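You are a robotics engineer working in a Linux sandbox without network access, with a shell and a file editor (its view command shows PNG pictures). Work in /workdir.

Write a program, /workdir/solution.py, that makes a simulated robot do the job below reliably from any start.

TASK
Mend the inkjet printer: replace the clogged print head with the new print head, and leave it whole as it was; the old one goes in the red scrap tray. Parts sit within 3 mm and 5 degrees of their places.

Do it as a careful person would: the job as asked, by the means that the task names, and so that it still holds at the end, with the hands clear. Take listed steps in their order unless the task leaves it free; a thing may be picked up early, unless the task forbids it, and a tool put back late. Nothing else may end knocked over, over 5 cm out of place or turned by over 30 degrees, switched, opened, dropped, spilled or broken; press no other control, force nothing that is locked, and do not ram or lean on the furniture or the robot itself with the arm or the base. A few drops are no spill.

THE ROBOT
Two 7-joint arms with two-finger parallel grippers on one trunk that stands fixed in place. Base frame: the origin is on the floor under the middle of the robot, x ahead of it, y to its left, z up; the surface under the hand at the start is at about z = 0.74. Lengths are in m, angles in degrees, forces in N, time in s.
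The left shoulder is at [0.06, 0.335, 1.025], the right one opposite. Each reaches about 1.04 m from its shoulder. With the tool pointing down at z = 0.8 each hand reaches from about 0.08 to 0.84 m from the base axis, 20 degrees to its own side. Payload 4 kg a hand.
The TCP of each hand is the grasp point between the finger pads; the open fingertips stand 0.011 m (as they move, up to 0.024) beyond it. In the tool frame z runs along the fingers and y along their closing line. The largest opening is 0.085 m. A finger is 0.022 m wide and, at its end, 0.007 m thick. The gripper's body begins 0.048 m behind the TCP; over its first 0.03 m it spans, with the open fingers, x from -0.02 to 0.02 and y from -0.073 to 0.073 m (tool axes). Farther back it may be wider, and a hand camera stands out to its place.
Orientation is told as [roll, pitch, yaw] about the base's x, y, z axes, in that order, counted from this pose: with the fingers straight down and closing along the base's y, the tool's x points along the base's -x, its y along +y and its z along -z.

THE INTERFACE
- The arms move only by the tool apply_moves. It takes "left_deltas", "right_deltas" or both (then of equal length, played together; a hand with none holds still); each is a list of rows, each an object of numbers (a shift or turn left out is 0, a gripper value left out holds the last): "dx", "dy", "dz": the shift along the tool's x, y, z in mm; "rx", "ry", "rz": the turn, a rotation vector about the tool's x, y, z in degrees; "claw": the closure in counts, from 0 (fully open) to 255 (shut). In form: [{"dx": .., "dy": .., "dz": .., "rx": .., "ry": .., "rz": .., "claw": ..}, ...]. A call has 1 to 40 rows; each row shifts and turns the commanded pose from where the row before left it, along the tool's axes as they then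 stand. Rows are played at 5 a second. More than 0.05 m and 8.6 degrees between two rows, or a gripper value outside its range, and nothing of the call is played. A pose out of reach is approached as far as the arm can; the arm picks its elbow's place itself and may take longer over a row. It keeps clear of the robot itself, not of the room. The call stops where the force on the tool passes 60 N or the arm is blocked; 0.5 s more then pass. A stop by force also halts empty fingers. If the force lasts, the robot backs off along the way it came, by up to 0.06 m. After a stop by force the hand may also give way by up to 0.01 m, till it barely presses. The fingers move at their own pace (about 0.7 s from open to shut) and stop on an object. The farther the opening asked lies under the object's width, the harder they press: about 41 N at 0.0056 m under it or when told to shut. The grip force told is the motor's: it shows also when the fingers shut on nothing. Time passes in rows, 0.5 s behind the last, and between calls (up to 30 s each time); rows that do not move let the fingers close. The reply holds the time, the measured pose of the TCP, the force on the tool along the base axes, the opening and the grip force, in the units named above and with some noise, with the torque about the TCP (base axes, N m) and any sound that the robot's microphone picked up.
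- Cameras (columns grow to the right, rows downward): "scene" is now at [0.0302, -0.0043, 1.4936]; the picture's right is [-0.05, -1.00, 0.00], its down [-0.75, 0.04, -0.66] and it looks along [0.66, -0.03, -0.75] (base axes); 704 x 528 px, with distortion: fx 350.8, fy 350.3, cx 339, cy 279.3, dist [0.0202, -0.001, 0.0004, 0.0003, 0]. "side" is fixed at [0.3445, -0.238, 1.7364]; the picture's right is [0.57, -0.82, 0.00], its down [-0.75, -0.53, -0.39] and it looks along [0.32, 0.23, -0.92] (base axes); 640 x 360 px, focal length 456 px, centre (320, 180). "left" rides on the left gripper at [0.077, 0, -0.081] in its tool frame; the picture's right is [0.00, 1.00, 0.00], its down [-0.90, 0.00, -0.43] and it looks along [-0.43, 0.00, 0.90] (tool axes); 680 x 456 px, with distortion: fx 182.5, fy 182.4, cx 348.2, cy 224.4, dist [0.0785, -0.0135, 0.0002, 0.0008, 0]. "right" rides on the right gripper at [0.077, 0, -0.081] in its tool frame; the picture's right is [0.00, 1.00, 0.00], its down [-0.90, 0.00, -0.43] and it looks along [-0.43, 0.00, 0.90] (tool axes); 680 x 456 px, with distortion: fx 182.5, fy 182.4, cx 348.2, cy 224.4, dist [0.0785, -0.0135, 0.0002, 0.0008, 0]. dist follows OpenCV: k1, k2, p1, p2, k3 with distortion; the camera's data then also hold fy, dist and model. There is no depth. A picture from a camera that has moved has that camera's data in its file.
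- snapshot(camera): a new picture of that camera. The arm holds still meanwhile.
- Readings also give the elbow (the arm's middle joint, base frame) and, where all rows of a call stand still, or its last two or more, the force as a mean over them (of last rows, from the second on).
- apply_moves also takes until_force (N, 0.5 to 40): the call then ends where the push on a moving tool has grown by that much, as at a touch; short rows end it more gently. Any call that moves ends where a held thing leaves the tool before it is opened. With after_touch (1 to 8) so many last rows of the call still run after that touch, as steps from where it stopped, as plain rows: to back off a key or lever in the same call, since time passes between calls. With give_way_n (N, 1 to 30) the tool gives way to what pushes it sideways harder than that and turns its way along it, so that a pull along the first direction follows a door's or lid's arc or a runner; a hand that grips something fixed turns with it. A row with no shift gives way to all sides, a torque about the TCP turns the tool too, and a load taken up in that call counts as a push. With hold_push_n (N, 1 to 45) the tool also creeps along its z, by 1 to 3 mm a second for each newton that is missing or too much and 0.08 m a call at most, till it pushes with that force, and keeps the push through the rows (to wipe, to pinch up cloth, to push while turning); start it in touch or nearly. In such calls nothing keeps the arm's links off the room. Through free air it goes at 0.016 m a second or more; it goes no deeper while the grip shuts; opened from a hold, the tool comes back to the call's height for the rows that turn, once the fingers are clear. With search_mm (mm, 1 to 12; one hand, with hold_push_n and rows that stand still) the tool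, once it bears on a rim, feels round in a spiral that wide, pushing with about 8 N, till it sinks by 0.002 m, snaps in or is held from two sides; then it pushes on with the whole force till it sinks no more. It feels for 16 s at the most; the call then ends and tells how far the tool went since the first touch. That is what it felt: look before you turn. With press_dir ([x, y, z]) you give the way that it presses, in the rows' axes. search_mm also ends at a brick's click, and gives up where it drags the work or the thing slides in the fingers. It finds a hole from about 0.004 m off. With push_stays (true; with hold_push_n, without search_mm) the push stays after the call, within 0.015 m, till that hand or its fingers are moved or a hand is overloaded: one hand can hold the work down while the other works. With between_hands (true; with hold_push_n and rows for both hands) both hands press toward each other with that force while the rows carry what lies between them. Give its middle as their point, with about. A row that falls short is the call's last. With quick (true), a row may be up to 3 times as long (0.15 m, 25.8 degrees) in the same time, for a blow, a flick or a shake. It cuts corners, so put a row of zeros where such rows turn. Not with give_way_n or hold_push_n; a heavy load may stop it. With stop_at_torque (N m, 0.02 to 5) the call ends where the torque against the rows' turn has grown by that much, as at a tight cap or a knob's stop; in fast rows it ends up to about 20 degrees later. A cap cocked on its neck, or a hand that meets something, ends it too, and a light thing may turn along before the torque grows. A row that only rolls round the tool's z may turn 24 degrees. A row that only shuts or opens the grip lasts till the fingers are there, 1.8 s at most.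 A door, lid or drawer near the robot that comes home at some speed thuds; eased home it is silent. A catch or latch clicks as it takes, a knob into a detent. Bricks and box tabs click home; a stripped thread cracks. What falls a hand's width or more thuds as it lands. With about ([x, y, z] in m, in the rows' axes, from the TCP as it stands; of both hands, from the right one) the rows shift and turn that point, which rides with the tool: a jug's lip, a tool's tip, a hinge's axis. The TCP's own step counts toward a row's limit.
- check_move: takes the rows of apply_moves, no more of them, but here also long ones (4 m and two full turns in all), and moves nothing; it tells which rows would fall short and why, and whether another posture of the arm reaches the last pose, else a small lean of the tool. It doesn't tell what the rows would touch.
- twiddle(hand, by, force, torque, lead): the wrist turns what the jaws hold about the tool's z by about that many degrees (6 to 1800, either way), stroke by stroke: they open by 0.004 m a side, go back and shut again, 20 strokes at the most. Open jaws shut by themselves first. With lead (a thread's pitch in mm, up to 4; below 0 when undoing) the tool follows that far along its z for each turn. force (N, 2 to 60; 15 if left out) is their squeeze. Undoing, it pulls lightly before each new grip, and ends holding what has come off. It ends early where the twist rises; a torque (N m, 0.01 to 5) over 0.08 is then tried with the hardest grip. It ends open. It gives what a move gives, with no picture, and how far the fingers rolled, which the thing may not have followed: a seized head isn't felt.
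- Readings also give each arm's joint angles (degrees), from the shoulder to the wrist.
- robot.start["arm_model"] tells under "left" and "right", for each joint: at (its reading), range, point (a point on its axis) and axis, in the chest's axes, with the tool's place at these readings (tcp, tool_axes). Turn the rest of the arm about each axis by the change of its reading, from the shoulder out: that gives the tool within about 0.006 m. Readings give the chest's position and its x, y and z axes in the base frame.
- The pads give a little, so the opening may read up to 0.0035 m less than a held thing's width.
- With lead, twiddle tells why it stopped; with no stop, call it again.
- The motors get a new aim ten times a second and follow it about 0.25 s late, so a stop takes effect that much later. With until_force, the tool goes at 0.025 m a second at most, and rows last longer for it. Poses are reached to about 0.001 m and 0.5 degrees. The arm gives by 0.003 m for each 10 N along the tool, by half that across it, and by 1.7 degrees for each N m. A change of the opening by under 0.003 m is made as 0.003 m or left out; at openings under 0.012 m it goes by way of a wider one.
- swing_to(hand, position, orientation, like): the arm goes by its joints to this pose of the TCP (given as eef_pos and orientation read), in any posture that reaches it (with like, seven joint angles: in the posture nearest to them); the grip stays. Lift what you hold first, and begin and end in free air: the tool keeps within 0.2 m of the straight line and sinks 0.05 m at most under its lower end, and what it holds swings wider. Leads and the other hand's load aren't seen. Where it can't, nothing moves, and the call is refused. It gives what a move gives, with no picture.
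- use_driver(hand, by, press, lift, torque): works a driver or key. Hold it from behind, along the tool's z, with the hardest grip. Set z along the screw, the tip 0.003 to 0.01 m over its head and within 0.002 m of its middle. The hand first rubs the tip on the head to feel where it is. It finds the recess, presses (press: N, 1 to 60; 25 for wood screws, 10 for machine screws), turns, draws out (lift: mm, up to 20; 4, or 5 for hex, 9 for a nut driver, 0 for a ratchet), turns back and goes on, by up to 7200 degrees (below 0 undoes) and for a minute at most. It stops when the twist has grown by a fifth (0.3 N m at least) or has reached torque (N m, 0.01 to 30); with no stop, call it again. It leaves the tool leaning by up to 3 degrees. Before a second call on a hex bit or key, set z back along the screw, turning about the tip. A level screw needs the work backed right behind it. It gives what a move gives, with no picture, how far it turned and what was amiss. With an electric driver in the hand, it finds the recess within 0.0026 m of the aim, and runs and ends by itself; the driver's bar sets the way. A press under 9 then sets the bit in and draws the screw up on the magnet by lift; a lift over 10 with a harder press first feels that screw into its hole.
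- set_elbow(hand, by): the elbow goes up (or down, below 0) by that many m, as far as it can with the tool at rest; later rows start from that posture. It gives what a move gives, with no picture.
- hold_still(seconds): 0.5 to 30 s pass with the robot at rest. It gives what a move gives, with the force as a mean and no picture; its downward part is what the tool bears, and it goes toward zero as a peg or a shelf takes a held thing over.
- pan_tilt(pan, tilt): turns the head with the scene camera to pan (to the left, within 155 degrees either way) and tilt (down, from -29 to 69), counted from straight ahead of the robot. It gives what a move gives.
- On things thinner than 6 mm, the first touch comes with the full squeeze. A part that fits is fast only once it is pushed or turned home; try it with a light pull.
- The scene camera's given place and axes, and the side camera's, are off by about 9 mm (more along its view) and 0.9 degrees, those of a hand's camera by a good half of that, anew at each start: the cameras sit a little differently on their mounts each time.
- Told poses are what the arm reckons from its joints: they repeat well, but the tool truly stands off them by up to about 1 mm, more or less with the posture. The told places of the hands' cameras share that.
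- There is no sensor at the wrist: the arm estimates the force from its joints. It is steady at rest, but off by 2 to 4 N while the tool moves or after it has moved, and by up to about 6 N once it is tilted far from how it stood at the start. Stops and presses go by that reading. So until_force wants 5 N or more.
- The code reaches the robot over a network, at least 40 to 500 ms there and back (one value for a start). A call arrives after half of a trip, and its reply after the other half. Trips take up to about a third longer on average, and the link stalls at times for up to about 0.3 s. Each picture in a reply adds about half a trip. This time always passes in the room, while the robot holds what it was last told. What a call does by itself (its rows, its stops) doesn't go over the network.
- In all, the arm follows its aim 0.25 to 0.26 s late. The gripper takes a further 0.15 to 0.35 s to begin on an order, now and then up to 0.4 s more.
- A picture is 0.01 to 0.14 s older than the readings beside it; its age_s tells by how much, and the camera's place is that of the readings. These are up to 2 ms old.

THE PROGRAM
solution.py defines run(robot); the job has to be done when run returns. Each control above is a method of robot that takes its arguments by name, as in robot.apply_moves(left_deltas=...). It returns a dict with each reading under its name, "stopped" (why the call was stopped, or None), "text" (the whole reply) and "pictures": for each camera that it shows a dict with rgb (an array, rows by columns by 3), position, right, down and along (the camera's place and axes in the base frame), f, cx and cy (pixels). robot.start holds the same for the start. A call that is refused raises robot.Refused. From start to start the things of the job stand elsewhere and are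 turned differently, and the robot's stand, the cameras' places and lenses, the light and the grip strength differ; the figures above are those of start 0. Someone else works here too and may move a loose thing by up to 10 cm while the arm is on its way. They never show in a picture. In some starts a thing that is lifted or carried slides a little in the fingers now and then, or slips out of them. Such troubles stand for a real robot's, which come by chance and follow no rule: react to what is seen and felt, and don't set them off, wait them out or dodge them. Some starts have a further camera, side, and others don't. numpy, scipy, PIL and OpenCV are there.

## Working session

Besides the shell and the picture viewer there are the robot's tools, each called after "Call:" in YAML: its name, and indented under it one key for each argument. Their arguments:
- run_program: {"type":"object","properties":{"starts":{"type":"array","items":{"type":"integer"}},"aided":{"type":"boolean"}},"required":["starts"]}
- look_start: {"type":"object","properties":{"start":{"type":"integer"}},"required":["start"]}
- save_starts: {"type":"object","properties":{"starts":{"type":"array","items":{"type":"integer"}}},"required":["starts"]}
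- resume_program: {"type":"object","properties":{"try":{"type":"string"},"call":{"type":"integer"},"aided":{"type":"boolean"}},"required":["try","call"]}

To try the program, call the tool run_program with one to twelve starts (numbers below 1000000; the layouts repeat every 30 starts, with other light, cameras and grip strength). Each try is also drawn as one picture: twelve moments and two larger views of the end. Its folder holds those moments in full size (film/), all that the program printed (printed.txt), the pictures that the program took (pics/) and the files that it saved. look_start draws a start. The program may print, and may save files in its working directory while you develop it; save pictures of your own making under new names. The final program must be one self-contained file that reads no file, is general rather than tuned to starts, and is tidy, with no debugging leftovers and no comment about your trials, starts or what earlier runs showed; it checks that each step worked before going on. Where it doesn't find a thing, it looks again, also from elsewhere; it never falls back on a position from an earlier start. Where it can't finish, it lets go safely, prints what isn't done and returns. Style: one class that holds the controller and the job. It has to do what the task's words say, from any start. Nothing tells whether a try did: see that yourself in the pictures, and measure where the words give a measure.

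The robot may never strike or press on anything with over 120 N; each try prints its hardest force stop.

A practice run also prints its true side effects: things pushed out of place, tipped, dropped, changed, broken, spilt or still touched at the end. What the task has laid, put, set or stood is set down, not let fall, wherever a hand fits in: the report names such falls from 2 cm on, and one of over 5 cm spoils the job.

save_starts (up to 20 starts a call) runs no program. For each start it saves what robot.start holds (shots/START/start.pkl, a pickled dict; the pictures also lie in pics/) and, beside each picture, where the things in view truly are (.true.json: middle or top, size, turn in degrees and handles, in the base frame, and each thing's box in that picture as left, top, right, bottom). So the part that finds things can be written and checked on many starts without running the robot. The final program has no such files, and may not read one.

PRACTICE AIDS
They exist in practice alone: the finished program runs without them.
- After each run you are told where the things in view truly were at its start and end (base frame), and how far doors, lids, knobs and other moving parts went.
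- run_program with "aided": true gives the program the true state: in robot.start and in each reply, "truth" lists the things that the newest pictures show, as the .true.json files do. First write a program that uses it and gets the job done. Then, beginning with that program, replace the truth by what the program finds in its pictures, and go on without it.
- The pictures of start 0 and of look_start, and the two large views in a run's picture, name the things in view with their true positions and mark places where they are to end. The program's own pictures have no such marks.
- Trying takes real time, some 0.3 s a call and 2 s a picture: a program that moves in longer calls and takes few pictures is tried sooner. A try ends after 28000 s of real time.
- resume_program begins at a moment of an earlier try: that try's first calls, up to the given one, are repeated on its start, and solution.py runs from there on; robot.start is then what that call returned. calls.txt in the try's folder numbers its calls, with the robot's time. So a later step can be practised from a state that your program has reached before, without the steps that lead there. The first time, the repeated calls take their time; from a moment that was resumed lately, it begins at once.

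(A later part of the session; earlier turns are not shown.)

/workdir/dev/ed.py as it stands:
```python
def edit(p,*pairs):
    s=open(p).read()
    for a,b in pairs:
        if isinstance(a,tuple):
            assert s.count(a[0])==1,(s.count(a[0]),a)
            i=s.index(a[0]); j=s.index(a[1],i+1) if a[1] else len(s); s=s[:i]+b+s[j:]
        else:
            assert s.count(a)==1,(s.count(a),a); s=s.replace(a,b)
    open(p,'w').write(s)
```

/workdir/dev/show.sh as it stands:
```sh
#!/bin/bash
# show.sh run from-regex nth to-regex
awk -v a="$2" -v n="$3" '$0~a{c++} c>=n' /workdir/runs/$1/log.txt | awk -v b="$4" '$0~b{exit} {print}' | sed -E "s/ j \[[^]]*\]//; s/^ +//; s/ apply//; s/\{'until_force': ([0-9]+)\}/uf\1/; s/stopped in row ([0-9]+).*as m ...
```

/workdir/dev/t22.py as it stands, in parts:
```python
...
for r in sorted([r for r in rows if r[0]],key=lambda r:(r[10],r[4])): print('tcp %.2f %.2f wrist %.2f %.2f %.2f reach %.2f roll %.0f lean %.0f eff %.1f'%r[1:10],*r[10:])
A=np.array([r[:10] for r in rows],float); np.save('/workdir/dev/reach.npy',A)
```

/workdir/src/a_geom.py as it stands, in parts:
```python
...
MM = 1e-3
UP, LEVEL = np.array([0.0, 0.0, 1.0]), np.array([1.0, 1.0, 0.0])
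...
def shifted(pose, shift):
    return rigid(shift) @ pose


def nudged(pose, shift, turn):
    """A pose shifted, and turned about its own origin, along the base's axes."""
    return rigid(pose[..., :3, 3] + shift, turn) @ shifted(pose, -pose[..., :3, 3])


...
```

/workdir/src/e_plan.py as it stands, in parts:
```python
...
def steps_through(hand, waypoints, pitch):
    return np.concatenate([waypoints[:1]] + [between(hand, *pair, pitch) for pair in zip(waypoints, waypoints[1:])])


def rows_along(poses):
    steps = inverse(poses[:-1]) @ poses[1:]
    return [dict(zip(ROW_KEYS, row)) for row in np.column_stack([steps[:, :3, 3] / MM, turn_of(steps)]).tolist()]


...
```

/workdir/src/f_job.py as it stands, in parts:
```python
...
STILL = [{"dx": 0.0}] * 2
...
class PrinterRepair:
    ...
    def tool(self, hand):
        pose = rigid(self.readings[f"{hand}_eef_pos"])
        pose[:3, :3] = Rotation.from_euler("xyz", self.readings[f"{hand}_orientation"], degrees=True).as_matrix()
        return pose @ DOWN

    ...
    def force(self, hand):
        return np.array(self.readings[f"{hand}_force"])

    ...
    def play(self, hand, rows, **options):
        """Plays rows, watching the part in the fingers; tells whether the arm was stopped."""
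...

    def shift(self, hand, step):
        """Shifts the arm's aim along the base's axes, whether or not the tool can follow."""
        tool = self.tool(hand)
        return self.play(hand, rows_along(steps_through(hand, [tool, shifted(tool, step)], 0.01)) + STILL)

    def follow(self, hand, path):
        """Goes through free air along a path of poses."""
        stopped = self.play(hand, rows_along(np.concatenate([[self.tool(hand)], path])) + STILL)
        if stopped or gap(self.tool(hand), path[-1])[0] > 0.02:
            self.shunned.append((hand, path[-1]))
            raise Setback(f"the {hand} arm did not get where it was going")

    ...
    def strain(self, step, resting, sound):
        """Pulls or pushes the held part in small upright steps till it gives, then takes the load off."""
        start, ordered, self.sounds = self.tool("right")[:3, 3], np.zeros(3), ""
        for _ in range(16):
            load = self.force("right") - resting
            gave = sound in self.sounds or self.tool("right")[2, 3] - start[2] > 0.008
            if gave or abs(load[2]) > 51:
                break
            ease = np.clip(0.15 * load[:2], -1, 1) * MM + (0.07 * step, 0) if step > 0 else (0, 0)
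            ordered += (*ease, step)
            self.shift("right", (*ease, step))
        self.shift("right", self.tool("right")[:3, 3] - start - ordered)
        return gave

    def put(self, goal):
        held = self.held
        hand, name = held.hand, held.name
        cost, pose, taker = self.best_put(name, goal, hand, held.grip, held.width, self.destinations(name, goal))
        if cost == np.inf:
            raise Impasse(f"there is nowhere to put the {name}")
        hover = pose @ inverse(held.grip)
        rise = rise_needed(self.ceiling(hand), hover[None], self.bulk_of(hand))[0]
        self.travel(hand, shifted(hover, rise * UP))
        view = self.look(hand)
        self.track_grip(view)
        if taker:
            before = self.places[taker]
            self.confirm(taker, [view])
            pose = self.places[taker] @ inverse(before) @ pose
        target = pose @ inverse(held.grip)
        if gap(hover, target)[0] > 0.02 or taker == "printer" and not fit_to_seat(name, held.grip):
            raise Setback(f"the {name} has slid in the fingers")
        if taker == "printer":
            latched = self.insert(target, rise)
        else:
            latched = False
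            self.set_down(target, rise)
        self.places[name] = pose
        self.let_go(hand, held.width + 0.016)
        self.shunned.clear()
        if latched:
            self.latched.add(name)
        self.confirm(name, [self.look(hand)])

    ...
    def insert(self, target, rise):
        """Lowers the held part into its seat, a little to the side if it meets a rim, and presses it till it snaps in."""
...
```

```bash
cd /workdir; cat > /tmp/e4.py <<'EOF'
import sys; sys.path.insert(0,'/workdir/dev')
from ed import edit
edit('/workdir/src/f_job.py',
(('''    def shift(self, hand, step):''','''    def follow('''),'''    def steer(self, hand, start, end):
        """Moves the arm's aim as from one pose to another, whether or not the tool can follow."""
        return self.play(hand, rows_along(steps_through(hand, [start, end], 0.01)) + STILL)

    def shift(self, hand, step):
        return self.steer(hand, self.tool(hand), shifted(self.tool(hand), step))

'''),
(('''        start, ordered, self.sounds =''','''    def put(self'''),'''        start = aim = self.tool("right")
        lever, self.sounds = start[:3, :3] @ self.held.grip[:3, 3], ""
        for _ in range(16):
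            load = self.force("right") - resting
            gave = sound in self.sounds or self.tool("right")[2, 3] - start[2, 3] > 0.008
            if gave or abs(load[2]) > 51:
                break
            if step > 0:  # eases sideways loads, which would jam the part
                before, aim = aim, shifted(aim, np.clip(0.15 * load * LEVEL, -1, 1) * MM + (0.07 * step, 0, step))
            else:  # tips the wrist as it gives, so that the push stays on the part's middle
                before, aim = aim, nudged(aim, step * UP, 9 * np.cross(UP, lever))
            self.steer("right", before, aim)
        self.steer("right", aim, self.tool("right"))
        return gave

'''))
EOF
python3 /tmp/e4.py; dev/build.sh debug; for r in 019_start39 018_start11; do echo == $r; sed -E "s/ j \[[^]]*\]//; s/^ +//; s/ apply//; s/\{'until_force': ([0-9]+)\}/uf\1/; s/stopped in row ([0-9]+).*as much.*/STOP\1/; s/ t [0-9.]+//; s/, / /g" runs/$r/log.txt | grep -B17 -A22 'fingers missed' | cut -c1-170; done; dev/show.sh 019_start35 '^PICK old' 1 '^PICK new' | grep -v '^#'
```

```text
1574 solution.py
== 019_start39
confirmed old head: p[570.4 106.8 768.7] yaw 91.2 tilt 0.8
PICK new head printer left seating False w 8 gape 0.02 p[736.1 123.6 795.8] yaw 149.1 tilt 15.4 1.4 s
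#156 r 27 [0.319 -0.5186 1.0226] [0.3 -0.1 144.8] F [0.7 -0.9 -0.1] w 0.0231   
#157 l 1 [0.3204 0.5203 1.0208] [-0.3 -0.3 -144.8] F [-1.6 1.7 -1.0] w 0.0281   
#159 l 24 [0.7216 0.1313 0.8538] [-0.3 15.3 149.0] F [0.5 0.8 -0.5] w 0.0281   
look 025_left
confirm new head
sighting e 0.72 c 0.49 o 0.42 m 2.03 SURE p[728.0 91.1 764.5] yaw -121.0 tilt 0.5
confirmed new head: p[728.0 91.1 764.5] yaw -121.0 tilt 0.5
#161 l 3 [0.7252 0.1248 0.8531] [-0.3 15.3 149.0] F [0.7 0.8 -0.4] w 0.0281   
#162 l 3 [0.7249 0.126 0.8543] [-0.3 15.4 149.0] F [0.0 0.5 -1.1] w 0.0281   
#163 l 3 [0.7241 0.1251 0.8534] [-0.3 15.4 149.0] F [-0.5 -0.7 -0.9] w 0.0281   
#164 l 19 [0.7372 0.1175 0.7983] [-0.3 15.3 149.0] F [0.9 -0.7 -0.1] w 0.0281 uf7  
#165 l 3 [0.7385 0.117 0.7954] [-0.3 15.3 149.0] F [-0.1 -0.6 -1.9] w 0.0281   
#166 l 1 [0.7384 0.1169 0.7956] [-0.6 15.8 148.9] F [0.4 0.1 -3.0] w 0.0   
#167 l 1 [0.7384 0.1169 0.7956] [-0.6 15.8 148.9] F [0.4 0.0 -3.3] w 0.0281   
#168 l 7 [0.7246 0.1252 0.853] [-0.6 15.8 148.9] F [1.9 0.0 -1.4] w 0.0281   
Trying again: the fingers missed the new head.
HUNT ('new head' array([0.72802289 0.09110453 0.7645444 ]))
#169 l 1 [0.7246 0.1253 0.8528] [-0.6 15.8 148.9] F [1.9 -0.1 -1.1] w 0.0848   
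#171 l 17 [0.7111 0.0967 0.8586] [-9.4 -2.2 55.1] F [1.1 1.3 -1.6] w 0.0848   
look 026_left
#174 l 18 [0.7115 0.0962 0.8593] [-0.1 10.3 159.7] F [0.8 2.4 -1.7] w 0.0848   
look 027_left
#177 l 18 [0.7117 0.0974 0.8574] [9.6 -2.6 -95.3] F [-0.1 1.2 -0.8] w 0.0848   
look 028_left
sighting e 0.72 c 0.85 o 0.76 m 3.08 SURE p[739.0 172.6 764.1] yaw -121.1 tilt 0.7
sighting e 0.72 c 0.85 o 0.76 m 3.10 SURE p[739.0 172.6 764.0] yaw -121.2 tilt 0.2
#179 l 1 [0.7117 0.0975 0.8574] [9.6 -2.6 -95.3] F [0.0 1.1 -1.0] w 0.0848   
#181 l 30 [0.722 0.1771 0.8632] [-9.7 -2.6 61.9] F [-0.2 -0.3 -2.5] w 0.0848   
look 029_left
#184 l 18 [0.7227 0.1773 0.8615] [-0.1 10.1 166.4] F [-1.0 0.2 -2.7] w 0.0848   
look 030_left
#187 l 18 [0.7214 0.1758 0.8627] [9.3 -2.7 -88.5] F [0.2 1.3 -1.4] w 0.0848   
look 031_left
sighting e 0.76 c 0.79 o 0.61 m 2.77 SURE p[739.3 173.2 764.4] yaw -121.3 tilt 1.4
sighting e 0.81 c 0.79 o 0.62 m 2.84 SURE p[739.3 173.3 764.2] yaw -121.2 tilt 0.3
found new head: p[739.3 173.3 764.2] yaw -121.2 tilt 0.3 109 s
PICK new head printer left seating False w 8 gape 0.02 p[749.9 199.4 795.3] yaw 148.7 tilt 15.2 1.2 s
#189 l 1 [0.7214 0.1759 0.8627] [9.3 -2.7 -88.5] F [0.2 1.3 -1.4] w 0.0277   
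== 018_start11
sighting e 0.89 c 0.83 o 0.85 m 3.42 SURE p[358.0 -45.1 764.8] yaw -0.1 tilt 0.1
confirmed new head: p[358.0 -45.1 764.8] yaw -0.1 tilt 0.1 ERR [0.0 1.9 -0.2] dyaw -0.1 (true tilt 0)
PICK new head printer right seating True w 8 gape 0.02 p[330.2 -45.1 796.6] yaw -90.1 tilt 0.1 3.2 s
#241 l 24 [0.3182 0.5206 1.0199] [0.1 -0.1 -144.8] F [0.3 -2.4 -0.3] w 0.0232   
#242 r 1 [0.3204 -0.5194 1.0211] [0.2 -0.1 144.9] F [2.0 0.7 1.0] w 0.0272   
#244 r 21 [0.3304 -0.0453 0.8567] [-0.2 0.2 -90.1] F [-0.9 1.1 -0.6] w 0.0272   
look 042_right
confirm new head
sighting e 0.80 c 0.81 o 0.71 m 3.03 SURE p[358.9 -46.7 764.6] yaw -0.2 tilt 0.2
confirmed new head: p[358.9 -46.7 764.6] yaw -0.2 tilt 0.2 ERR [0.9 0.3 -0.4] dyaw -0.2 (true tilt 0)
#246 r 3 [0.3312 -0.0462 0.8557] [-0.2 0.2 -90.1] F [-0.8 1.1 -0.3] w 0.0272   
#247 r 3 [0.3314 -0.0462 0.8568] [-0.2 -0.3 -90.6] F [-0.1 1.4 -0.6] w 0.0272   
#248 r 20 [0.3316 -0.0471 0.799] [-0.2 0.2 -90.1] F [0.5 0.8 0.9] w 0.0272 uf7  
#249 r 3 [0.3313 -0.0465 0.7963] [-0.2 0.2 -90.2] F [0.3 0.0 0.7] w 0.0272   
#250 r 1 [0.3313 -0.0461 0.7964] [0.1 -0.2 -90.2] F [-0.3 -0.8 0.0] w 0.0   
#251 r 1 [0.3313 -0.0461 0.7964] [0.1 -0.2 -90.2] F [-0.2 -0.9 0.0] w 0.028   
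#252 r 7 [0.3306 -0.0463 0.8566] [0.1 -0.2 -90.2] F [0.1 1.4 -1.9] w 0.028   
Trying again: the fingers missed the new head.
HUNT ('new head' array([ 0.35889783 -0.04671469  0.76461375]))
#253 r 1 [0.3305 -0.0462 0.8565] [0.1 -0.2 -90.2] F [0.2 1.3 -1.9] w 0.0852   
#255 r 23 [0.3599 -0.0469 0.8606] [-0.1 0.0 118.9] F [2.2 1.8 -0.5] w 0.0852   
look 043_right
#258 r 18 [0.3581 -0.046 0.8601] [-0.1 0.1 -136.2] F [1.5 1.0 1.4] w 0.0852   
look 044_right
#261 r 18 [0.3593 -0.0477 0.86] [0.0 0.1 -30.8] F [0.0 2.3 -0.2] w 0.0852   
look 045_right
sighting e 0.78 c 0.75 o 0.60 m 2.71 SURE p[343.9 -94.0 764.0] yaw 2.8 tilt 0.4
sighting e 0.77 c 0.75 o 0.60 m 2.72 SURE p[343.9 -94.1 764.0] yaw 2.8 tilt 0.1
found new head: p[343.9 -94.1 764.0] yaw 2.8 tilt 0.1 ERR [1.9 -0.1 -1.0] dyaw -0.2 (true tilt 0) 48 s
PICK new head printer right seating True w 8 gape 0.02 p[316.0 -95.4 795.8] yaw 92.8 tilt 0.1 6.3 s
#263 r 1 [0.3594 -0.0477 0.8601] [0.0 0.1 -30.9] F [0.0 2.3 -0.3] w 0.0276   
#265 r 34 [0.3164 -0.0945 0.8573] [0.1 0.1 92.7] F [-0.2 0.8 0.6] w 0.0276   
look 046_right
confirm new head
sighting e 0.83 c 0.87 o 0.75 m 3.19 SURE p[343.4 -94.1 764.2] yaw 2.8 tilt 0.2
confirmed new head: p[343.4 -94.1 764.2] yaw 2.8 tilt 0.2 ERR [1.4 -0.1 -0.8] dyaw -0.2 (true tilt 0)
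#267 r 3 [0.3162 -0.0958 0.856] [0.1 0.1 92.7] F [-0.4 0.1 1.6] w 0.0276   
#268 r 19 [0.3151 -0.0961 0.7993] [0.1 0.1 92.7] F [1.9 1.3 2.2] w 0.0276 uf7  
#269 r 3 [0.3152 -0.0948 0.7963] [0.1 0.1 92.7] F [1.4 0.6 1.5] w 0.0276   
#270 r 1 [0.3165 -0.0949 0.7965] [0.1 0.1 92.7] F [0.9 0.4 1.5] w 0.0084   
PICK old head tray right seating True w 8 gape 0.018 p[518.4 -165.1 866.7] yaw 90.5 tilt 0.1 0.4 s
look 021_right
confirm old head
fit share 0.85 mount p[0.0 0.0 0.0] r[0.0 0.0 0.0]
confirmed old head: p[545.7 -165.2 835.1] yaw 0.6 tilt 0.1
look 022_right
grip known old head: p[545.7 -165.2 835.1] yaw 0.6 tilt 0.1
grip seen  old head: p[546.1 -165.1 833.8] yaw 0.6 tilt 1.0 | vs ref 1.3 mm 1.0 deg
PUT old head tray
look 023_right
grip known old head: p[365.8 -66.6 779.7] yaw 179.8 tilt 0.1
grip seen  old head: p[367.0 -66.1 777.7] yaw 179.7 tilt 1.0 | vs ref 1.9 mm 0.1 deg
look 024_right
confirm old head
sighting e 0.77 c 0.71 o 0.60 m 2.68 SURE p[366.0 -65.1 764.2] yaw 179.8 tilt 0.1
confirmed old head: p[366.0 -65.1 764.2] yaw 179.8 tilt 0.1
PICK old head tray left seating True w 8 gape 0.02 p[393.9 -65.1 795.9] yaw 89.8 tilt 0.1 3.3 s
look 025_left
confirm old head
sighting e 0.76 c 0.71 o 0.58 m 2.62 SURE p[363.7 -65.1 764.1] yaw 179.7 tilt 0.2
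confirmed old head: p[363.7 -65.1 764.1] yaw 179.7 tilt 0.2
look 026_left
grip known old head: p[363.7 -65.1 764.1] yaw 179.7 tilt 0.2
grip seen  old head: p[363.6 -64.9 764.1] yaw 179.7 tilt 0.2 | vs ref 0.2 mm 0.0 deg
PUT old head tray
look 027_left
grip known old head: p[620.4 209.5 789.6] yaw -74.9 tilt 0.3
grip seen  old head: p[620.5 209.4 790.0] yaw -74.9 tilt 0.3 | vs ref 0.6 mm 0.2 deg
confirm tray
sighting e 0.89 c 0.77 o 0.75 m 3.15 SURE p[618.5 204.6 739.0] yaw 179.5 tilt 0.4
confirmed tray: p[618.5 204.6 739.0] yaw 179.5 tilt 0.4
look 028_left
confirm old head
sighting e 0.71 c 0.53 o 0.39 m 2.04 SURE p[618.9 204.9 769.2] yaw -75.6 tilt 0.1
confirmed old head: p[618.9 204.9 769.2] yaw -75.6 tilt 0.1
```

```bash
cd /workdir; ls; ls src dev; wc -l src/*.py; ls runs | tail -30
```

```text
dev
pics
runs
shots
solution.py
src
src_014
src_015
src_018
start0
dev:
base.py
build.sh
cal.pkl
cal.py
col.pkl
debug.py
drops.py
e1.py
e2.py
e3.py
e4.py
e5.py
e6.py
e7.py
e8.py
e9.py
ed.py
h.py
hunts0.pkl
hunts1.pkl
lib4.py
lines.py
mont.py
ortho.py
post.py
press.py
pv.py
reach.npy
replay.py
show.sh
t1.py
t10.py
t11.py
t12.py
t13.py
t14.py
t15.py
t16.py
t17.py
t18.py
t19.py
t2.py
t20.py
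t21.py
t22.py
t23.py
t24.py
t25.py
t26.py
t27.py
t28.py
t29.py
t3.py
t30.py
t31.py
t32.py
t33.py
t4.py
t5.py
t6.py
t7.py
t8.py
t9.py
torq.py
tr.py
tri.py
true22.pkl

src:
a_geom.py
b_models.py
c_views.py
d_search.py
e_plan.py
f_job.py
  212 src/a_geom.py
   62 src/b_models.py
  119 src/c_views.py
  245 src/d_search.py
  145 src/e_plan.py
  697 src/f_job.py
 1480 total
016_start0
016_start1
016_start2
016_start3
016_start4
016_start5
017_start2
018_start11
018_start13
018_start17
018_start2
018_start20
018_start22
018_start23
018_start24
018_start26
018_start3
019_start30
019_start31
019_start32
019_start33
019_start34
019_start35
019_start36
019_start37
019_start38
019_start39
019_start58
019_start59
020_start58
```

```bash
cd /workdir; cat src/f_job.py
```

```text
# ---------------------------------------------------------------- the job

PARKED = {hand: tool_pose((0.32, 0.52 * side, 1.02), 180 + 35 * side) for hand, side in (("left", 1), ("right", -1))}
PARKED_JOINTS = [-35, 5, 0, 105, 0, 70, 0]
STAGING = {"colour cartridge": (-0.18, -0.15, 0), "black cartridge": (-0.18, -0.06, 0),  # in the printer's frame
           "old head": (-0.18, 0.1, 0), "new head": (-0.18, 0.1, 0)}
BRACE = tool_pose((-0.091, 0.06, 0.084), 35, (-31, -22, 0)) @ TIPS  # fingertips on the front ledge
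STRONG_REACH = 0.53  # from the shoulder to where an arm can still pull a part off
STILL = [{"dx": 0.0}] * 2
FLAT, TIPPED = (8, 8, 1, 0.3, 0.3, 8), (8, 8, 8, 10, 10, 10)  # slacks of a thing at rest
RAW_MOUNT, TRUED_MOUNT = (4, 4, 10, 0.7, 0.7, 0.7), (1, 1, 2, 0.2, 0.2, 0.2)  # slacks of a hand's camera
SLIDE = (4, 0.5, 3, 0.15, 4, 0.3)  # slack of a part between the fingers
SLIDES = rigid(*np.split(grid(np.arange(-12, 13, 2) * MM, [0], np.arange(-6, 17, 2) * MM, [0], np.arange(-24, 25, 4), [0]), 2, 1))
NUDGES = np.array([(0, 0, 0), (0, 1.5, 0), (0, -1.5, 0), (1.5, 0, 0), (-1.5, 0, 0), (0, 3, 0), (0, -3, 0)]) * MM


class Setback(Exception):
    """A step did not work out, and is worth another go."""


class Impasse(Exception):
    """The job cannot be finished."""


class PrinterRepair:
    """Drives the two arms and changes the print head."""

    def __init__(self, robot):
        self.robot, self.readings, self.sounds = robot, robot.start, ""
        self.mounts = dict.fromkeys(("scene", "left", "right"), np.eye(4))
        self.places = {}  # the poses of the things that are at rest
        self.clutter, self.bulk = relief([]), np.zeros(MAP_SHAPE, bool)
        self.home = self.held = self.lost = self.vouched = None
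        self.latched = set()
        self.shunned, self.left_behind = [], []  # tool poses that failed, and poses that the part at hand was taken from

    # ------------------------------------------------------------ readings and moves

    def tool(self, hand):
        pose = rigid(self.readings[f"{hand}_eef_pos"])
        pose[:3, :3] = Rotation.from_euler("xyz", self.readings[f"{hand}_orientation"], degrees=True).as_matrix()
        return pose @ DOWN

    def width(self, hand):
        return self.readings[f"{hand}_gripper_width"]

    def force(self, hand):
        return np.array(self.readings[f"{hand}_force"])

    def holds(self, hand):
        return self.held is not None and self.held.hand == hand

    def play(self, hand, rows, **options):
        """Plays rows, watching the part in the fingers; tells whether the arm was stopped."""
        for first in range(0, len(rows), 40):
            self.readings = self.robot.apply_moves(**{f"{hand}_deltas": rows[first:first + 40]}, **options)
            self.sounds += str(self.readings.get("heard", ""))
            stopped = self.readings["stopped"] or ""
            if self.held and (self.width(self.held.hand) < 0.003 or "left the tool" in stopped):
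                held, self.held = self.held, None
                self.lost = held.name, (self.tool(held.hand) @ held.grip)[:3, 3]
                raise Setback(f"the {held.name} slipped out of the fingers")
            if stopped:
                return True
        return False

    def set_opening(self, hand, width):
        self.play(hand, [{"claw": round(255 * max(1 - width / WIDEST, 0))}])

    def steer(self, hand, start, end):
        """Moves the arm's aim as from one pose to another, whether or not the tool can follow."""
        return self.play(hand, rows_along(steps_through(hand, [start, end], 0.01)) + STILL)

    def shift(self, hand, step):
        return self.steer(hand, self.tool(hand), shifted(self.tool(hand), step))

    def follow(self, hand, path):
        """Goes through free air along a path of poses."""
        stopped = self.play(hand, rows_along(np.concatenate([[self.tool(hand)], path])) + STILL)
        if stopped or gap(self.tool(hand), path[-1])[0] > 0.02:
            self.shunned.append((hand, path[-1]))
            raise Setback(f"the {hand} arm did not get where it was going")

    def glide(self, hand, target, pitch=0.012):
        self.follow(hand, between(hand, self.tool(hand), target, pitch))

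    def settle(self, hand, target):
        """Glides to a pose as exactly as the arm's friction allows."""
        for _ in range(4):
            if np.less(gap(self.tool(hand), target), (0.8 * MM, 0.5)).all():
                return
            self.glide(hand, target)

    def feel(self, hand, target, force=6):
        """Goes slowly toward a pose until the tool meets something; tells how far short it stays."""
        short = np.inf
        while True:
            before = short
            stopped = self.play(hand, rows_along(steps_through(hand, [self.tool(hand), target], 0.003)), until_force=force)
            short = gap(self.tool(hand), target)[0]
            if not stopped or before - short < 2 * MM:
                return short

    def bear_down(self, hand, rows, force, **options):
        self.play(hand, rows, hold_push_n=force, press_dir=(-UP @ self.tool(hand)[:3, :3]).tolist(), **options)

    def bulk_of(self, hand):
        """Points of the gripper and of what it holds, in the tool's frame."""
        points = gripper_points(round(self.width(hand) / MM))[::2]
        if self.holds(hand):
            shape = SHAPES[self.held.name]
            return np.vstack([points, place(self.held.grip, np.vstack([shape.corners, shape.skin]))])
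        return points

    def ceiling(self, hand):
        """The heights that a hand keeps above: a part is carried low, an empty hand gives things a wide berth."""
        if not self.holds(hand):
            return widened(self.heights(), 0.03) + 0.03
        heights = widened(self.heights(), 0.015)
        return heights + np.where(heights > TABLE_Z + MM, 0.022, 0.013)

    def travel(self, hand, target):
        waypoints, pitch = [self.tool(hand), target], 0.015 if self.holds(hand) else 0.03
        if self.holds(hand) and gap(*waypoints)[0] > 0.1:
            waypoints.insert(1, detour(hand, *waypoints, self.heights()))
        path = route(hand, waypoints, self.bulk_of(hand), self.ceiling(hand), pitch)
        samples = path[np.linspace(0, len(path) - 1, min(len(path), 40)).astype(int)]
        if "fall short" in self.robot.check_move(**{f"{hand}_deltas": rows_along(samples)})["text"]:
            self.shunned.append((hand, target))
            raise Setback(f"the {hand} arm cannot reach there")
        self.follow(hand, path[1:])

    def swing_home(self, hand):
        position, yaw = PARKED[hand][:3, 3].tolist(), float(yaw_of(PARKED[hand] @ DOWN))
        self.readings = self.robot.swing_to(hand=hand, position=position, orientation=[0, 0, yaw], like=PARKED_JOINTS)

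    def park(self, *hands):
        for hand in hands:
            if gap(self.tool(hand), PARKED[hand])[0] > 0.03:
                try:
                    self.travel(hand, PARKED[hand])
                except Setback:
                    self.shift(hand, max(PARKED[hand][2, 3] - self.tool(hand)[2, 3], 0) * UP)
                    if self.tool(hand)[2, 3] < TABLE_Z + 0.2:
                        raise
                    self.swing_home(hand)

    def make_way_for(self, hand):
        self.park("left" if hand == "right" else "right")

    def let_go(self, hand, opening):
        """Opens the fingers and draws them back along their length."""
        self.held = None
        self.set_opening(hand, opening)
        self.glide(hand, self.tool(hand) @ STANDOFF)

    # ------------------------------------------------------------ what is where

    def things(self, *without):
        return [(SHAPES[name], pose) for name, pose in self.places.items() if name not in without]

    def heights(self, *without):
        return np.maximum(self.clutter, relief(self.things(*without)))

    def seat(self, name):
        return self.places["printer"] @ SEATS[name]

    def seated(self):
        return [name for name in SEATS if name in self.places and np.less(gap(self.places[name], self.seat(name)), (0.004, 6)).all()]

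    def move_printer(self, motion):
        for name in ["printer", *self.seated()]:
            self.places[name] = motion @ self.places[name]

    def lies_flat(self, name):
        return (SHAPES[name].rests[:, 2, :3] @ self.places[name][2, :3]).max() > np.cos(np.radians(2))

    def has_arrived(self, name, goal):
        pose = self.places[name]
        on_table = pose[2, 3] + underside(SHAPES[name], pose) < TABLE_Z + 0.01
        if goal == "tray":
            return on_table and abs(place(inverse(self.places["tray"]) @ pose, SHAPES[name].corners)[:, :2]).max() < 0.064
        return name in self.latched if goal == "printer" else on_table and tilt_of(pose) < 3

    # ------------------------------------------------------------ looking

    def look(self, camera):
        picture = self.robot.snapshot(camera=camera)["pictures"][camera]
        blockers = [(gripper_shape(self.width(hand)), self.tool(hand)) for hand in SHOULDERS]
        return make_view(picture, self.mounts[camera], blockers)

    def load(self):
        return [(SHAPES[self.held.name], self.tool(self.held.hand) @ self.held.grip)] if self.held else []

    def look_around(self, middle, hand=None, aside=0.0):
        """Views of a point from several sides, by the hand that gets there best; from farther aside they are flatter."""
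        hand = hand or (self.held.hand if self.held else min(SHOULDERS, key=lambda h: np.linalg.norm(middle - SHOULDERS[h])))
        self.make_way_for(hand)
        if not self.held:
            self.set_opening(hand, WIDEST)
        views = []
        for pose in viewpoints(hand, middle, aside, self.bulk_of(hand), self.ceiling(hand)):
            try:
                self.travel(hand, pose)
            except Setback:
                if self.readings["stopped"]:
                    raise
                continue
            views.append(self.look(hand))
            views[-1].blockers += self.load()
        return views

    def search(self, name, views, middle, radius, pitch, turns, slack):
        """The best sighting of a thing in weighed views, within so far of a point."""
        places = middle[:2] + grid(*[np.arange(-radius, radius, pitch)] * 2)
        others = self.things(name)
        places = places[np.argsort(map_at(self.bulk, places), kind="stable")[:max((~map_at(self.bulk, places)).sum(), 9)]]
        return recognise(views, SHAPES[name], turns, places, relief(others), others, slack)

    def weighed(self, views, *without):
        for view in views:
            weigh(view, self.things(*without), self.bulk)
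        return views

    def align(self, camera, views, slack, mount_slack=(0,) * 6):
        """Fits the printer with what sits in it, and the camera on its mount; tells whether the edges agree."""
        names, pivot = ["printer", *self.seated()], self.places["printer"] @ rigid(0.1 * UP)
        group, state = [(SHAPES[name], self.places[name]) for name in names], np.zeros(12)
        if any(mount_slack):
            state = rough_state(self.weighed(views, *names), group, slack, pivot, mount_slack)
        motion, mount, share = fit(views, group, self.things(*names) + self.load(), slack, pivot, mount_slack, state, (6, 5, 4, 3, 2, 2))
        if share > 0.55:
            self.move_printer(motion)
            self.mounts[camera] = self.mounts[camera] @ mount
            for view in views:
                view.pose = view.pose @ mount
        return share > 0.55

    def spot_printer(self):
        """The printer's pose as the head camera has it."""
        shape, places = SHAPES["printer"], grid(np.arange(0.3, 1, 0.015), np.arange(-0.6, 0.6, 0.015))
        self.park("left", "right")
        for pan in (0, 25, -25):
            self.readings = self.robot.pan_tilt(pan=pan, tilt=50)
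            views = self.weighed([self.look("scene")], *self.places)
            poses = resting_poses(views, shape, yawed(np.arange(-20, 21, 5)), places, relief([]))
            sighting = best_sighting(views, shape, shortlist(views, shape, poses, 3), [], FLAT)
            if sighting.sure:
                return rigid((*sighting.pose[:2, 3], TABLE_Z), yaw_of(sighting.pose) * UP)
        raise Impasse("the printer is not to be seen")

    def measure_printer(self, mount_slack):
        """Looks at the printer closely with the right hand, to tell its place and that of the hand's camera."""
        for height in (0.1, 0.14, 0.18):
            views = self.look_around(self.places["printer"][:3, 3] + height * UP, "right")
            if views and self.align("right", views, (20, 20, 0.5, 0.03, 0.03, 3), mount_slack):
                return
            self.move_printer(self.spot_printer() @ inverse(self.places["printer"]))
        raise Impasse("the printer cannot be made out")

    def survey(self):
        """Finds the tray and the new head, and charts what else is on the table."""
        self.park("left", "right")
        view, printer = self.look("scene"), self.places["printer"][:3, 3]
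        self.align("scene", [view], (0,) * 6, (8, 8, 15, 0.9, 0.9, 0.9))
        for name in ("tray", "new head"):
            sighting = self.search(name, self.weighed([view], name), printer, 0.55, 0.008, with_yaws(np.eye(4)), FLAT)
            self.places[name] = sighting.pose
            self.clutter, self.bulk = chart_clutter(view, self.things())

    def true_left_camera(self):
        views = self.look_around(place(self.places["printer"], np.array([(-0.05, 0.1, 0.08)]))[0], "left")
        if not views or not self.align("left", views, (0.7, 0.7, 0.5, 0.03, 0.03, 0.1), RAW_MOUNT):
            print("The left camera could not be checked against the printer.")

    def confirm(self, name, views):
        """Checks in close views that a thing is where it is believed to be, and trues its pose."""
        shape, pose, others = SHAPES[name], self.places[name], self.things(name) + self.load()
        if name == "printer" or name in self.seated():
            if not self.align("right", views, (1.5, 1.5, 0.3, 0.03, 0.03, 0.4)):
                self.measure_printer(TRUED_MOUNT)
                raise Setback("the printer has shifted")
            return
        for view in views:
            weigh(view, others, self.bulk)
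        steps = grid(*[np.arange(-12, 13, 3) * MM] * 2, [0], [0], [0], np.arange(-15, 16, 5))
        poses = nudged(pose, steps[:, :3], steps[:, 3:])
        slack = FLAT if self.lies_flat(name) else (2, 2, 1, 2, 2, 2)
        sighting = best_sighting(views, shape, [pose, *shortlist(views, shape, poses, 2)], others, slack)
        if slack == FLAT and name not in ("tray", self.vouched):
            twin = best_way_round(views, shape, sighting, shape.rests, others, FLAT, margin=0.8)
            if twin.sure and twin is not sighting:
                self.places[name], self.vouched = twin.pose, name
                views = views + self.weighed(self.look_around(twin.pose[:3, 3], aside=0.13), name)
< truncated lines 297-406 >
...elf.places[name], grasps_of(name)
        if name in self.seated():
            return "right", next(g for g in grasps if g.seating and g.pose[1, 0] < 0), 0.018  # camera away from the brace
        choices, tools = self.destinations(name, goal), pose @ np.array([grasp.pose for grasp in grasps])
        picks = []
        for hand in SHOULDERS:
            costs = self.cost(hand, tools)
            for k in np.flatnonzero(costs < np.inf):
                gape = next((g for g in (0.02, 0.014, 0.009) if clear_of(choices.heights, tools[k:k + 1], grasps[k].width, g)[0]), None)
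                if gape:
                    put = self.best_put(name, goal, hand, inverse(grasps[k].pose), grasps[k].width, choices)
                    picks.append((costs[k] + grasps[k].cost - 200 * gape + put[0], hand, grasps[k], gape))
        best = min(picks, key=lambda pick: pick[0], default=[np.inf])
        return best[1:] if best[0] < np.inf else None

    def best_rake(self, name):
        """The hand, its pose on a part's top and the stroke that take the part toward more room."""
        shape, pose, heights = SHAPES[name], self.places[name], self.heights(name)
        skin, ways = place(pose, shape.skin), 0.035 * yawed(np.arange(0, 360, 15))[:, :3, 0]
        room = cv2.distanceTransform(np.uint8(heights < skin[:, 2].min() + 0.008), cv2.DIST_L2, 3)
        way = ways[np.sqrt(map_at(room, skin + 0.6 * ways[:, None])).mean(1).argmax()]
        turns = grid(np.arange(0, 360, 30), *[np.arange(-30, 31, 15)] * 2, [0])
        poses = tool_pose(pose[:3, 3] - 0.35 * way, turns[:, 0], turns[:, 1:]) @ TIPS
        poses[:, 2, 3] += rise_needed(relief([(shape, pose)]), poses, gripper_points(0))
        clear = clear_of(heights, poses, 0, 0) & clear_of(heights, shifted(poses, way), 0, 0)
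        costs = {hand: np.where(clear, self.cost(hand, poses), np.inf) for hand in SHOULDERS}
        hand = min(costs, key=lambda hand: costs[hand].min())
        if costs[hand].min() == np.inf:
            raise Impasse(f"the {name} lies where it cannot be taken")
        return hand, poses[costs[hand].argmin()], way

    # ------------------------------------------------------------ taking and putting

    def rake(self, name):
        """Draws a part out of a tight spot, with the shut fingertips pressed on its top."""
        hand, start, way = self.best_rake(name)
        self.make_way_for(hand)
        self.set_opening(hand, 0)
        self.travel(hand, start @ STANDOFF)
        self.lost = name, self.places[name][:3, 3]
        if self.feel(hand, start @ rigid((0, 0, 0.01))) < 0.02:
            tool = self.tool(hand)
            self.bear_down(hand, STILL + rows_along(steps_through(hand, [tool, shifted(tool, way)], 0.003)), 10)
        self.glide(hand, self.tool(hand) @ STANDOFF)

    def pick(self, name, goal):
        choice = self.best_pick(name, goal)
        if not choice:
            self.rake(name)
            raise Setback(f"the {name} lay too tight for the fingers")
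        hand, grasp, gape = choice
        self.make_way_for(hand)
        self.set_opening(hand, grasp.width + gape)
        self.travel(hand, self.places[name] @ grasp.pose @ STANDOFF)
        self.confirm(name, [self.look(hand)])
        target = self.places[name] @ grasp.pose
        self.settle(hand, target @ STANDOFF)
        self.vouched, seated = None, name in self.seated()
        if self.feel(hand, target @ rigid((0, 0, -0.003)), 7) < 0.006:
            self.settle(hand, target)
            resting = self.force(hand)
            self.set_opening(hand, 0)
            if abs(self.width(hand) - grasp.width) < 0.004:
                self.left_behind.append(self.places.pop(name))
                grip = inverse(self.tool(hand)) @ self.left_behind[-1]
                self.held = SimpleNamespace(name=name, hand=hand, grip=grip, seen=grip, width=grasp.width, gape=gape)
                self.take_hold(seated, resting)
                return
        self.shunned.append((hand, target))
        self.lost = name, self.places[name][:3, 3]
        self.let_go(hand, grasp.width + gape)
        raise Setback(f"the fingers missed the {name}")

    def take_hold(self, seated, resting):
        """Notes how the part just gripped looks in the hand, and pulls it free if it sits in the printer."""
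        held = self.held
        seen = self.see_grip(self.look(held.hand))
        if seen is not None:
            held.seen = seen
            if not seated and np.greater(gap(held.grip, seen), (0.005, 6)).any():
                held.grip = seen
        if seated and not self.pull_free(resting):
            self.places[held.name] = self.seat(held.name)
            self.let_go(held.hand, held.width + held.gape)
            self.readings = self.robot.set_elbow(hand="right", by=-0.1)
            raise Setback(f"the {held.name} did not come off")

    def pull_free(self, resting):
        """Holds the printer down with the left hand while the right one pulls its part up."""
        brace = self.places["printer"] @ BRACE
        self.set_opening("left", 0)
        self.travel("left", shifted(brace, 0.015 * UP) @ STANDOFF @ STANDOFF)
        self.settle("left", shifted(brace, 0.015 * UP))
        free = False
        if 0.005 < self.feel("left", shifted(brace, -0.012 * UP)) < 0.02:
            self.bear_down("left", STILL * 3, 18, push_stays=True)
            free = self.strain(3 * MM, resting, "pop")
        self.glide("left", shifted(brace, 0.015 * UP) @ STANDOFF @ STANDOFF, 0.02)
        self.park("left")
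        return free

    def strain(self, step, resting, sound):
        """Pulls or pushes the held part in small upright steps till it gives, then takes the load off."""
        start = aim = self.tool("right")
        lever, self.sounds = start[:3, :3] @ self.held.grip[:3, 3], ""
        for _ in range(16):
            load = self.force("right") - resting
            gave = sound in self.sounds or self.tool("right")[2, 3] - start[2, 3] > 0.008
            if gave or abs(load[2]) > 51:
                break
            if step > 0:  # eases sideways loads, which would jam the part
                before, aim = aim, shifted(aim, np.clip(0.15 * load * LEVEL, -1, 1) * MM + (0.07 * step, 0, step))
            else:  # tips the wrist as it gives, so that the push stays on the part's middle
                before, aim = aim, nudged(aim, step * UP, 9 * np.cross(UP, lever))
            self.steer("right", before, aim)
        self.steer("right", aim, self.tool("right"))
        return gave

    def put(self, goal):
        held = self.held
        hand, name = held.hand, held.name
        cost, pose, taker = self.best_put(name, goal, hand, held.grip, held.width, self.destinations(name, goal))
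        if cost == np.inf:
            raise Impasse(f"there is nowhere to put the {name}")
        hover = pose @ inverse(held.grip)
        rise = rise_needed(self.ceiling(hand), hover[None], self.bulk_of(hand))[0]
        self.travel(hand, shifted(hover, rise * UP))
        view = self.look(hand)
        self.track_grip(view)
        if taker:
            before = self.places[taker]
            self.confirm(taker, [view])
            pose = self.places[taker] @ inverse(before) @ pose
        target = pose @ inverse(held.grip)
        if gap(hover, target)[0] > 0.02 or taker == "printer" and not fit_to_seat(name, held.grip):
            raise Setback(f"the {name} has slid in the fingers")
        if taker == "printer":
            latched = self.insert(target, rise)
        else:
            latched = False
            self.set_down(target, rise)
        self.places[name] = pose
        self.let_go(hand, held.width + 0.016)
        self.shunned.clear()
        if latched:
            self.latched.add(name)
        self.confirm(name, [self.look(hand)])

    def set_down(self, target, rise):
        hand = self.held.hand
        self.glide(hand, shifted(target, rise * UP))
        if self.feel(hand, shifted(target, -0.015 * UP)) > 0.03:
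            self.shunned.append((hand, target))
            self.glide(hand, shifted(self.tool(hand), 0.01 * UP))
            raise Setback(f"something lies where the {self.held.name} was to go")

    def insert(self, target, rise):
        """Lowers the held part into its seat, a little to the side if it meets a rim, and presses it till it snaps in."""
        for nudge in NUDGES:
            self.settle("right", shifted(target, nudge + rise * UP))
            resting, self.sounds = self.force("right"), ""
            short = self.feel("right", shifted(target, nudge - 0.015 * UP), 7)
            if short < 0.024:
                if "snap" in self.sounds or self.strain(-3 * MM, resting, "snap"):
                    return True
                break
            rise = short - 0.01
            self.glide("right", shifted(target, nudge + rise * UP))
        self.shunned += [("right", target)]
        raise Setback(f"the {self.held.name} did not go into its seat")

    def bring(self, name, goal):
        """Takes a part to the table, the tray or the printer, by as many grasps as it needs."""
        self.left_behind.clear()
        for _ in range(40):
            try:
                if self.lost:
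                    self.hunt()
                elif self.held:
                    self.put(goal)
                elif self.has_arrived(name, goal):
                    return
                else:
                    self.pick(name, goal)
            except Setback as setback:
                print(f"Trying again: {setback}.")
        raise Impasse(f"the {name} could not be brought to the {goal}")

    # ------------------------------------------------------------ the printer as a whole

    def drag(self, target, lift):
        """Takes the right hand to a pose although what it grips holds it back, then takes the load off."""
        path = steps_through("right", [self.tool("right"), shifted(self.tool("right"), lift), shifted(target, lift)], 0.008)
        if not self.play("right", rows_along(path) + STILL):
            lag = np.clip((target - self.tool("right"))[:3, 3], -0.025, 0.025) * LEVEL
            if not self.shift("right", lag):
                self.shift("right", (self.tool("right") - target)[:3, 3] * LEVEL - lag - lift)

    def slide_printer(self, goal):
        """Slides the printer to a pose by its front ledge, gripped in line with its middle."""
        for _ in range(3):
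            printer = self.places["printer"]
            way = (inverse(printer) @ goal)[:2, 3]
            if np.less(gap(printer, goal), (0.012, 3)).all():
                return True
            ledge = tool_pose((-0.092, np.clip(-0.116 * way[1] / (way[0] or MM), -0.105, 0.105), 0.09), 90)
            self.make_way_for("right")
            self.set_opening("right", 0.045)
            self.travel("right", printer @ ledge @ STANDOFF)
            if self.feel("right", printer @ ledge, 7) < 0.006:
                self.set_opening("right", 0)
                if abs(self.width("right") - 0.02) < 0.005:
                    self.drag(goal @ ledge, 0.005 * UP * (way[0] > 0))  # pushing would press it on the table
                    self.move_printer(rigid((self.tool("right") - printer @ ledge)[:3, 3] * LEVEL))
            self.let_go("right", 0.045)
            self.measure_printer(TRUED_MOUNT)
        return gap(self.places["printer"], goal)[0] < 0.03

    def work_place(self):
        """Where the printer is near enough for the right arm to pull its parts off."""
        outward = self.home[:3, 3] - SHOULDERS["right"]
        slant = np.radians(np.clip(1.6 * azimuth_of(outward), -42, 42))
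        poses = shifted(self.home, np.multiply.outer(np.arange(0, -0.25, -0.005), (np.cos(slant), np.sin(slant), 0)))
        reach = np.linalg.norm(poses[:, :2, 3] + 0.01 - SHOULDERS["right"][:2], axis=1)
        return poses[abs(reach - STRONG_REACH).argmin()] if reach[0] > STRONG_REACH else self.home

    def rest_place(self):
        """The printer's first place, or the nearest to it where it does not run into the tray."""
        steps = grid(*[np.arange(-0.03, 0.031, 0.005)] * 2, [0])
        poses, shape = shifted(self.home, steps), SHAPES["printer"]
        heights = widened(relief([(SHAPES["tray"], self.places["tray"])]), 0.008)
        covered = (map_at(heights, place(poses, shape.outline)) > TABLE_Z + MM).sum(1)
        return poses[(covered + 100 * np.linalg.norm(steps, axis=1)).argmin()]

    # ------------------------------------------------------------ the steps

    def prepare(self):
        """Finds the things, and draws the printer within the arm's strong reach."""
        for hand in PARKED:
            with contextlib.suppress(self.robot.Refused):
                self.swing_home(hand)
        self.places["printer"] = self.spot_printer()
        self.places.update({name: self.seat(name) for name in ("old head", "black cartridge", "colour cartridge")})
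        self.measure_printer(RAW_MOUNT)
        self.home = self.places["printer"]
        self.survey()
        self.true_left_camera()
        self.slide_printer(self.work_place())
        self.survey()

    def review(self):
        """Makes sure that the old head still lies in the tray."""
        with contextlib.suppress(Setback):
            views = self.look_around(self.places["tray"][:3, 3])
            for name in ("tray", "old head") if views else ():
                self.confirm(name, views)
        self.bring("old head", "tray")

    def tidy_up(self):
        """Sets down what is still held, slides the printer back and takes the hands away."""
        for _ in range(3):
            try:
                if self.held:
                    held = self.held
                    self.feel(held.hand, shifted(self.tool(held.hand), -0.2 * UP))
                    self.let_go(held.hand, held.width + held.gape)
                if "tray" in self.places and not self.slide_printer(self.rest_place()):
                    print("Not done: the printer is not back in its place.")
                self.park("left", "right")
                return
            except Exception as reason:
                print(f"Tidying up was held up: {reason}.")
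        print("Not done: tidying up.")

    def mend(self):
        steps = [("colour cartridge", "table"), ("black cartridge", "table"), ("old head", "tray"),
                 ("new head", "printer"), ("black cartridge", "printer"), ("colour cartridge", "printer")]
        try:
            self.prepare()
            while steps:
                self.bring(*steps[0])
                steps.pop(0)
            self.review()
            print("The new head and both cartridges are seated, and the old head lies in the tray.")
        except Exception as reason:
            left = ", ".join(f"{name} to the {goal}" for name, goal in steps) or "the last check of the tray"
            print(f"Stopping: {reason}. Not done: {left}.")
        self.tidy_up()


def run(robot):
    PrinterRepair(robot).mend()
```

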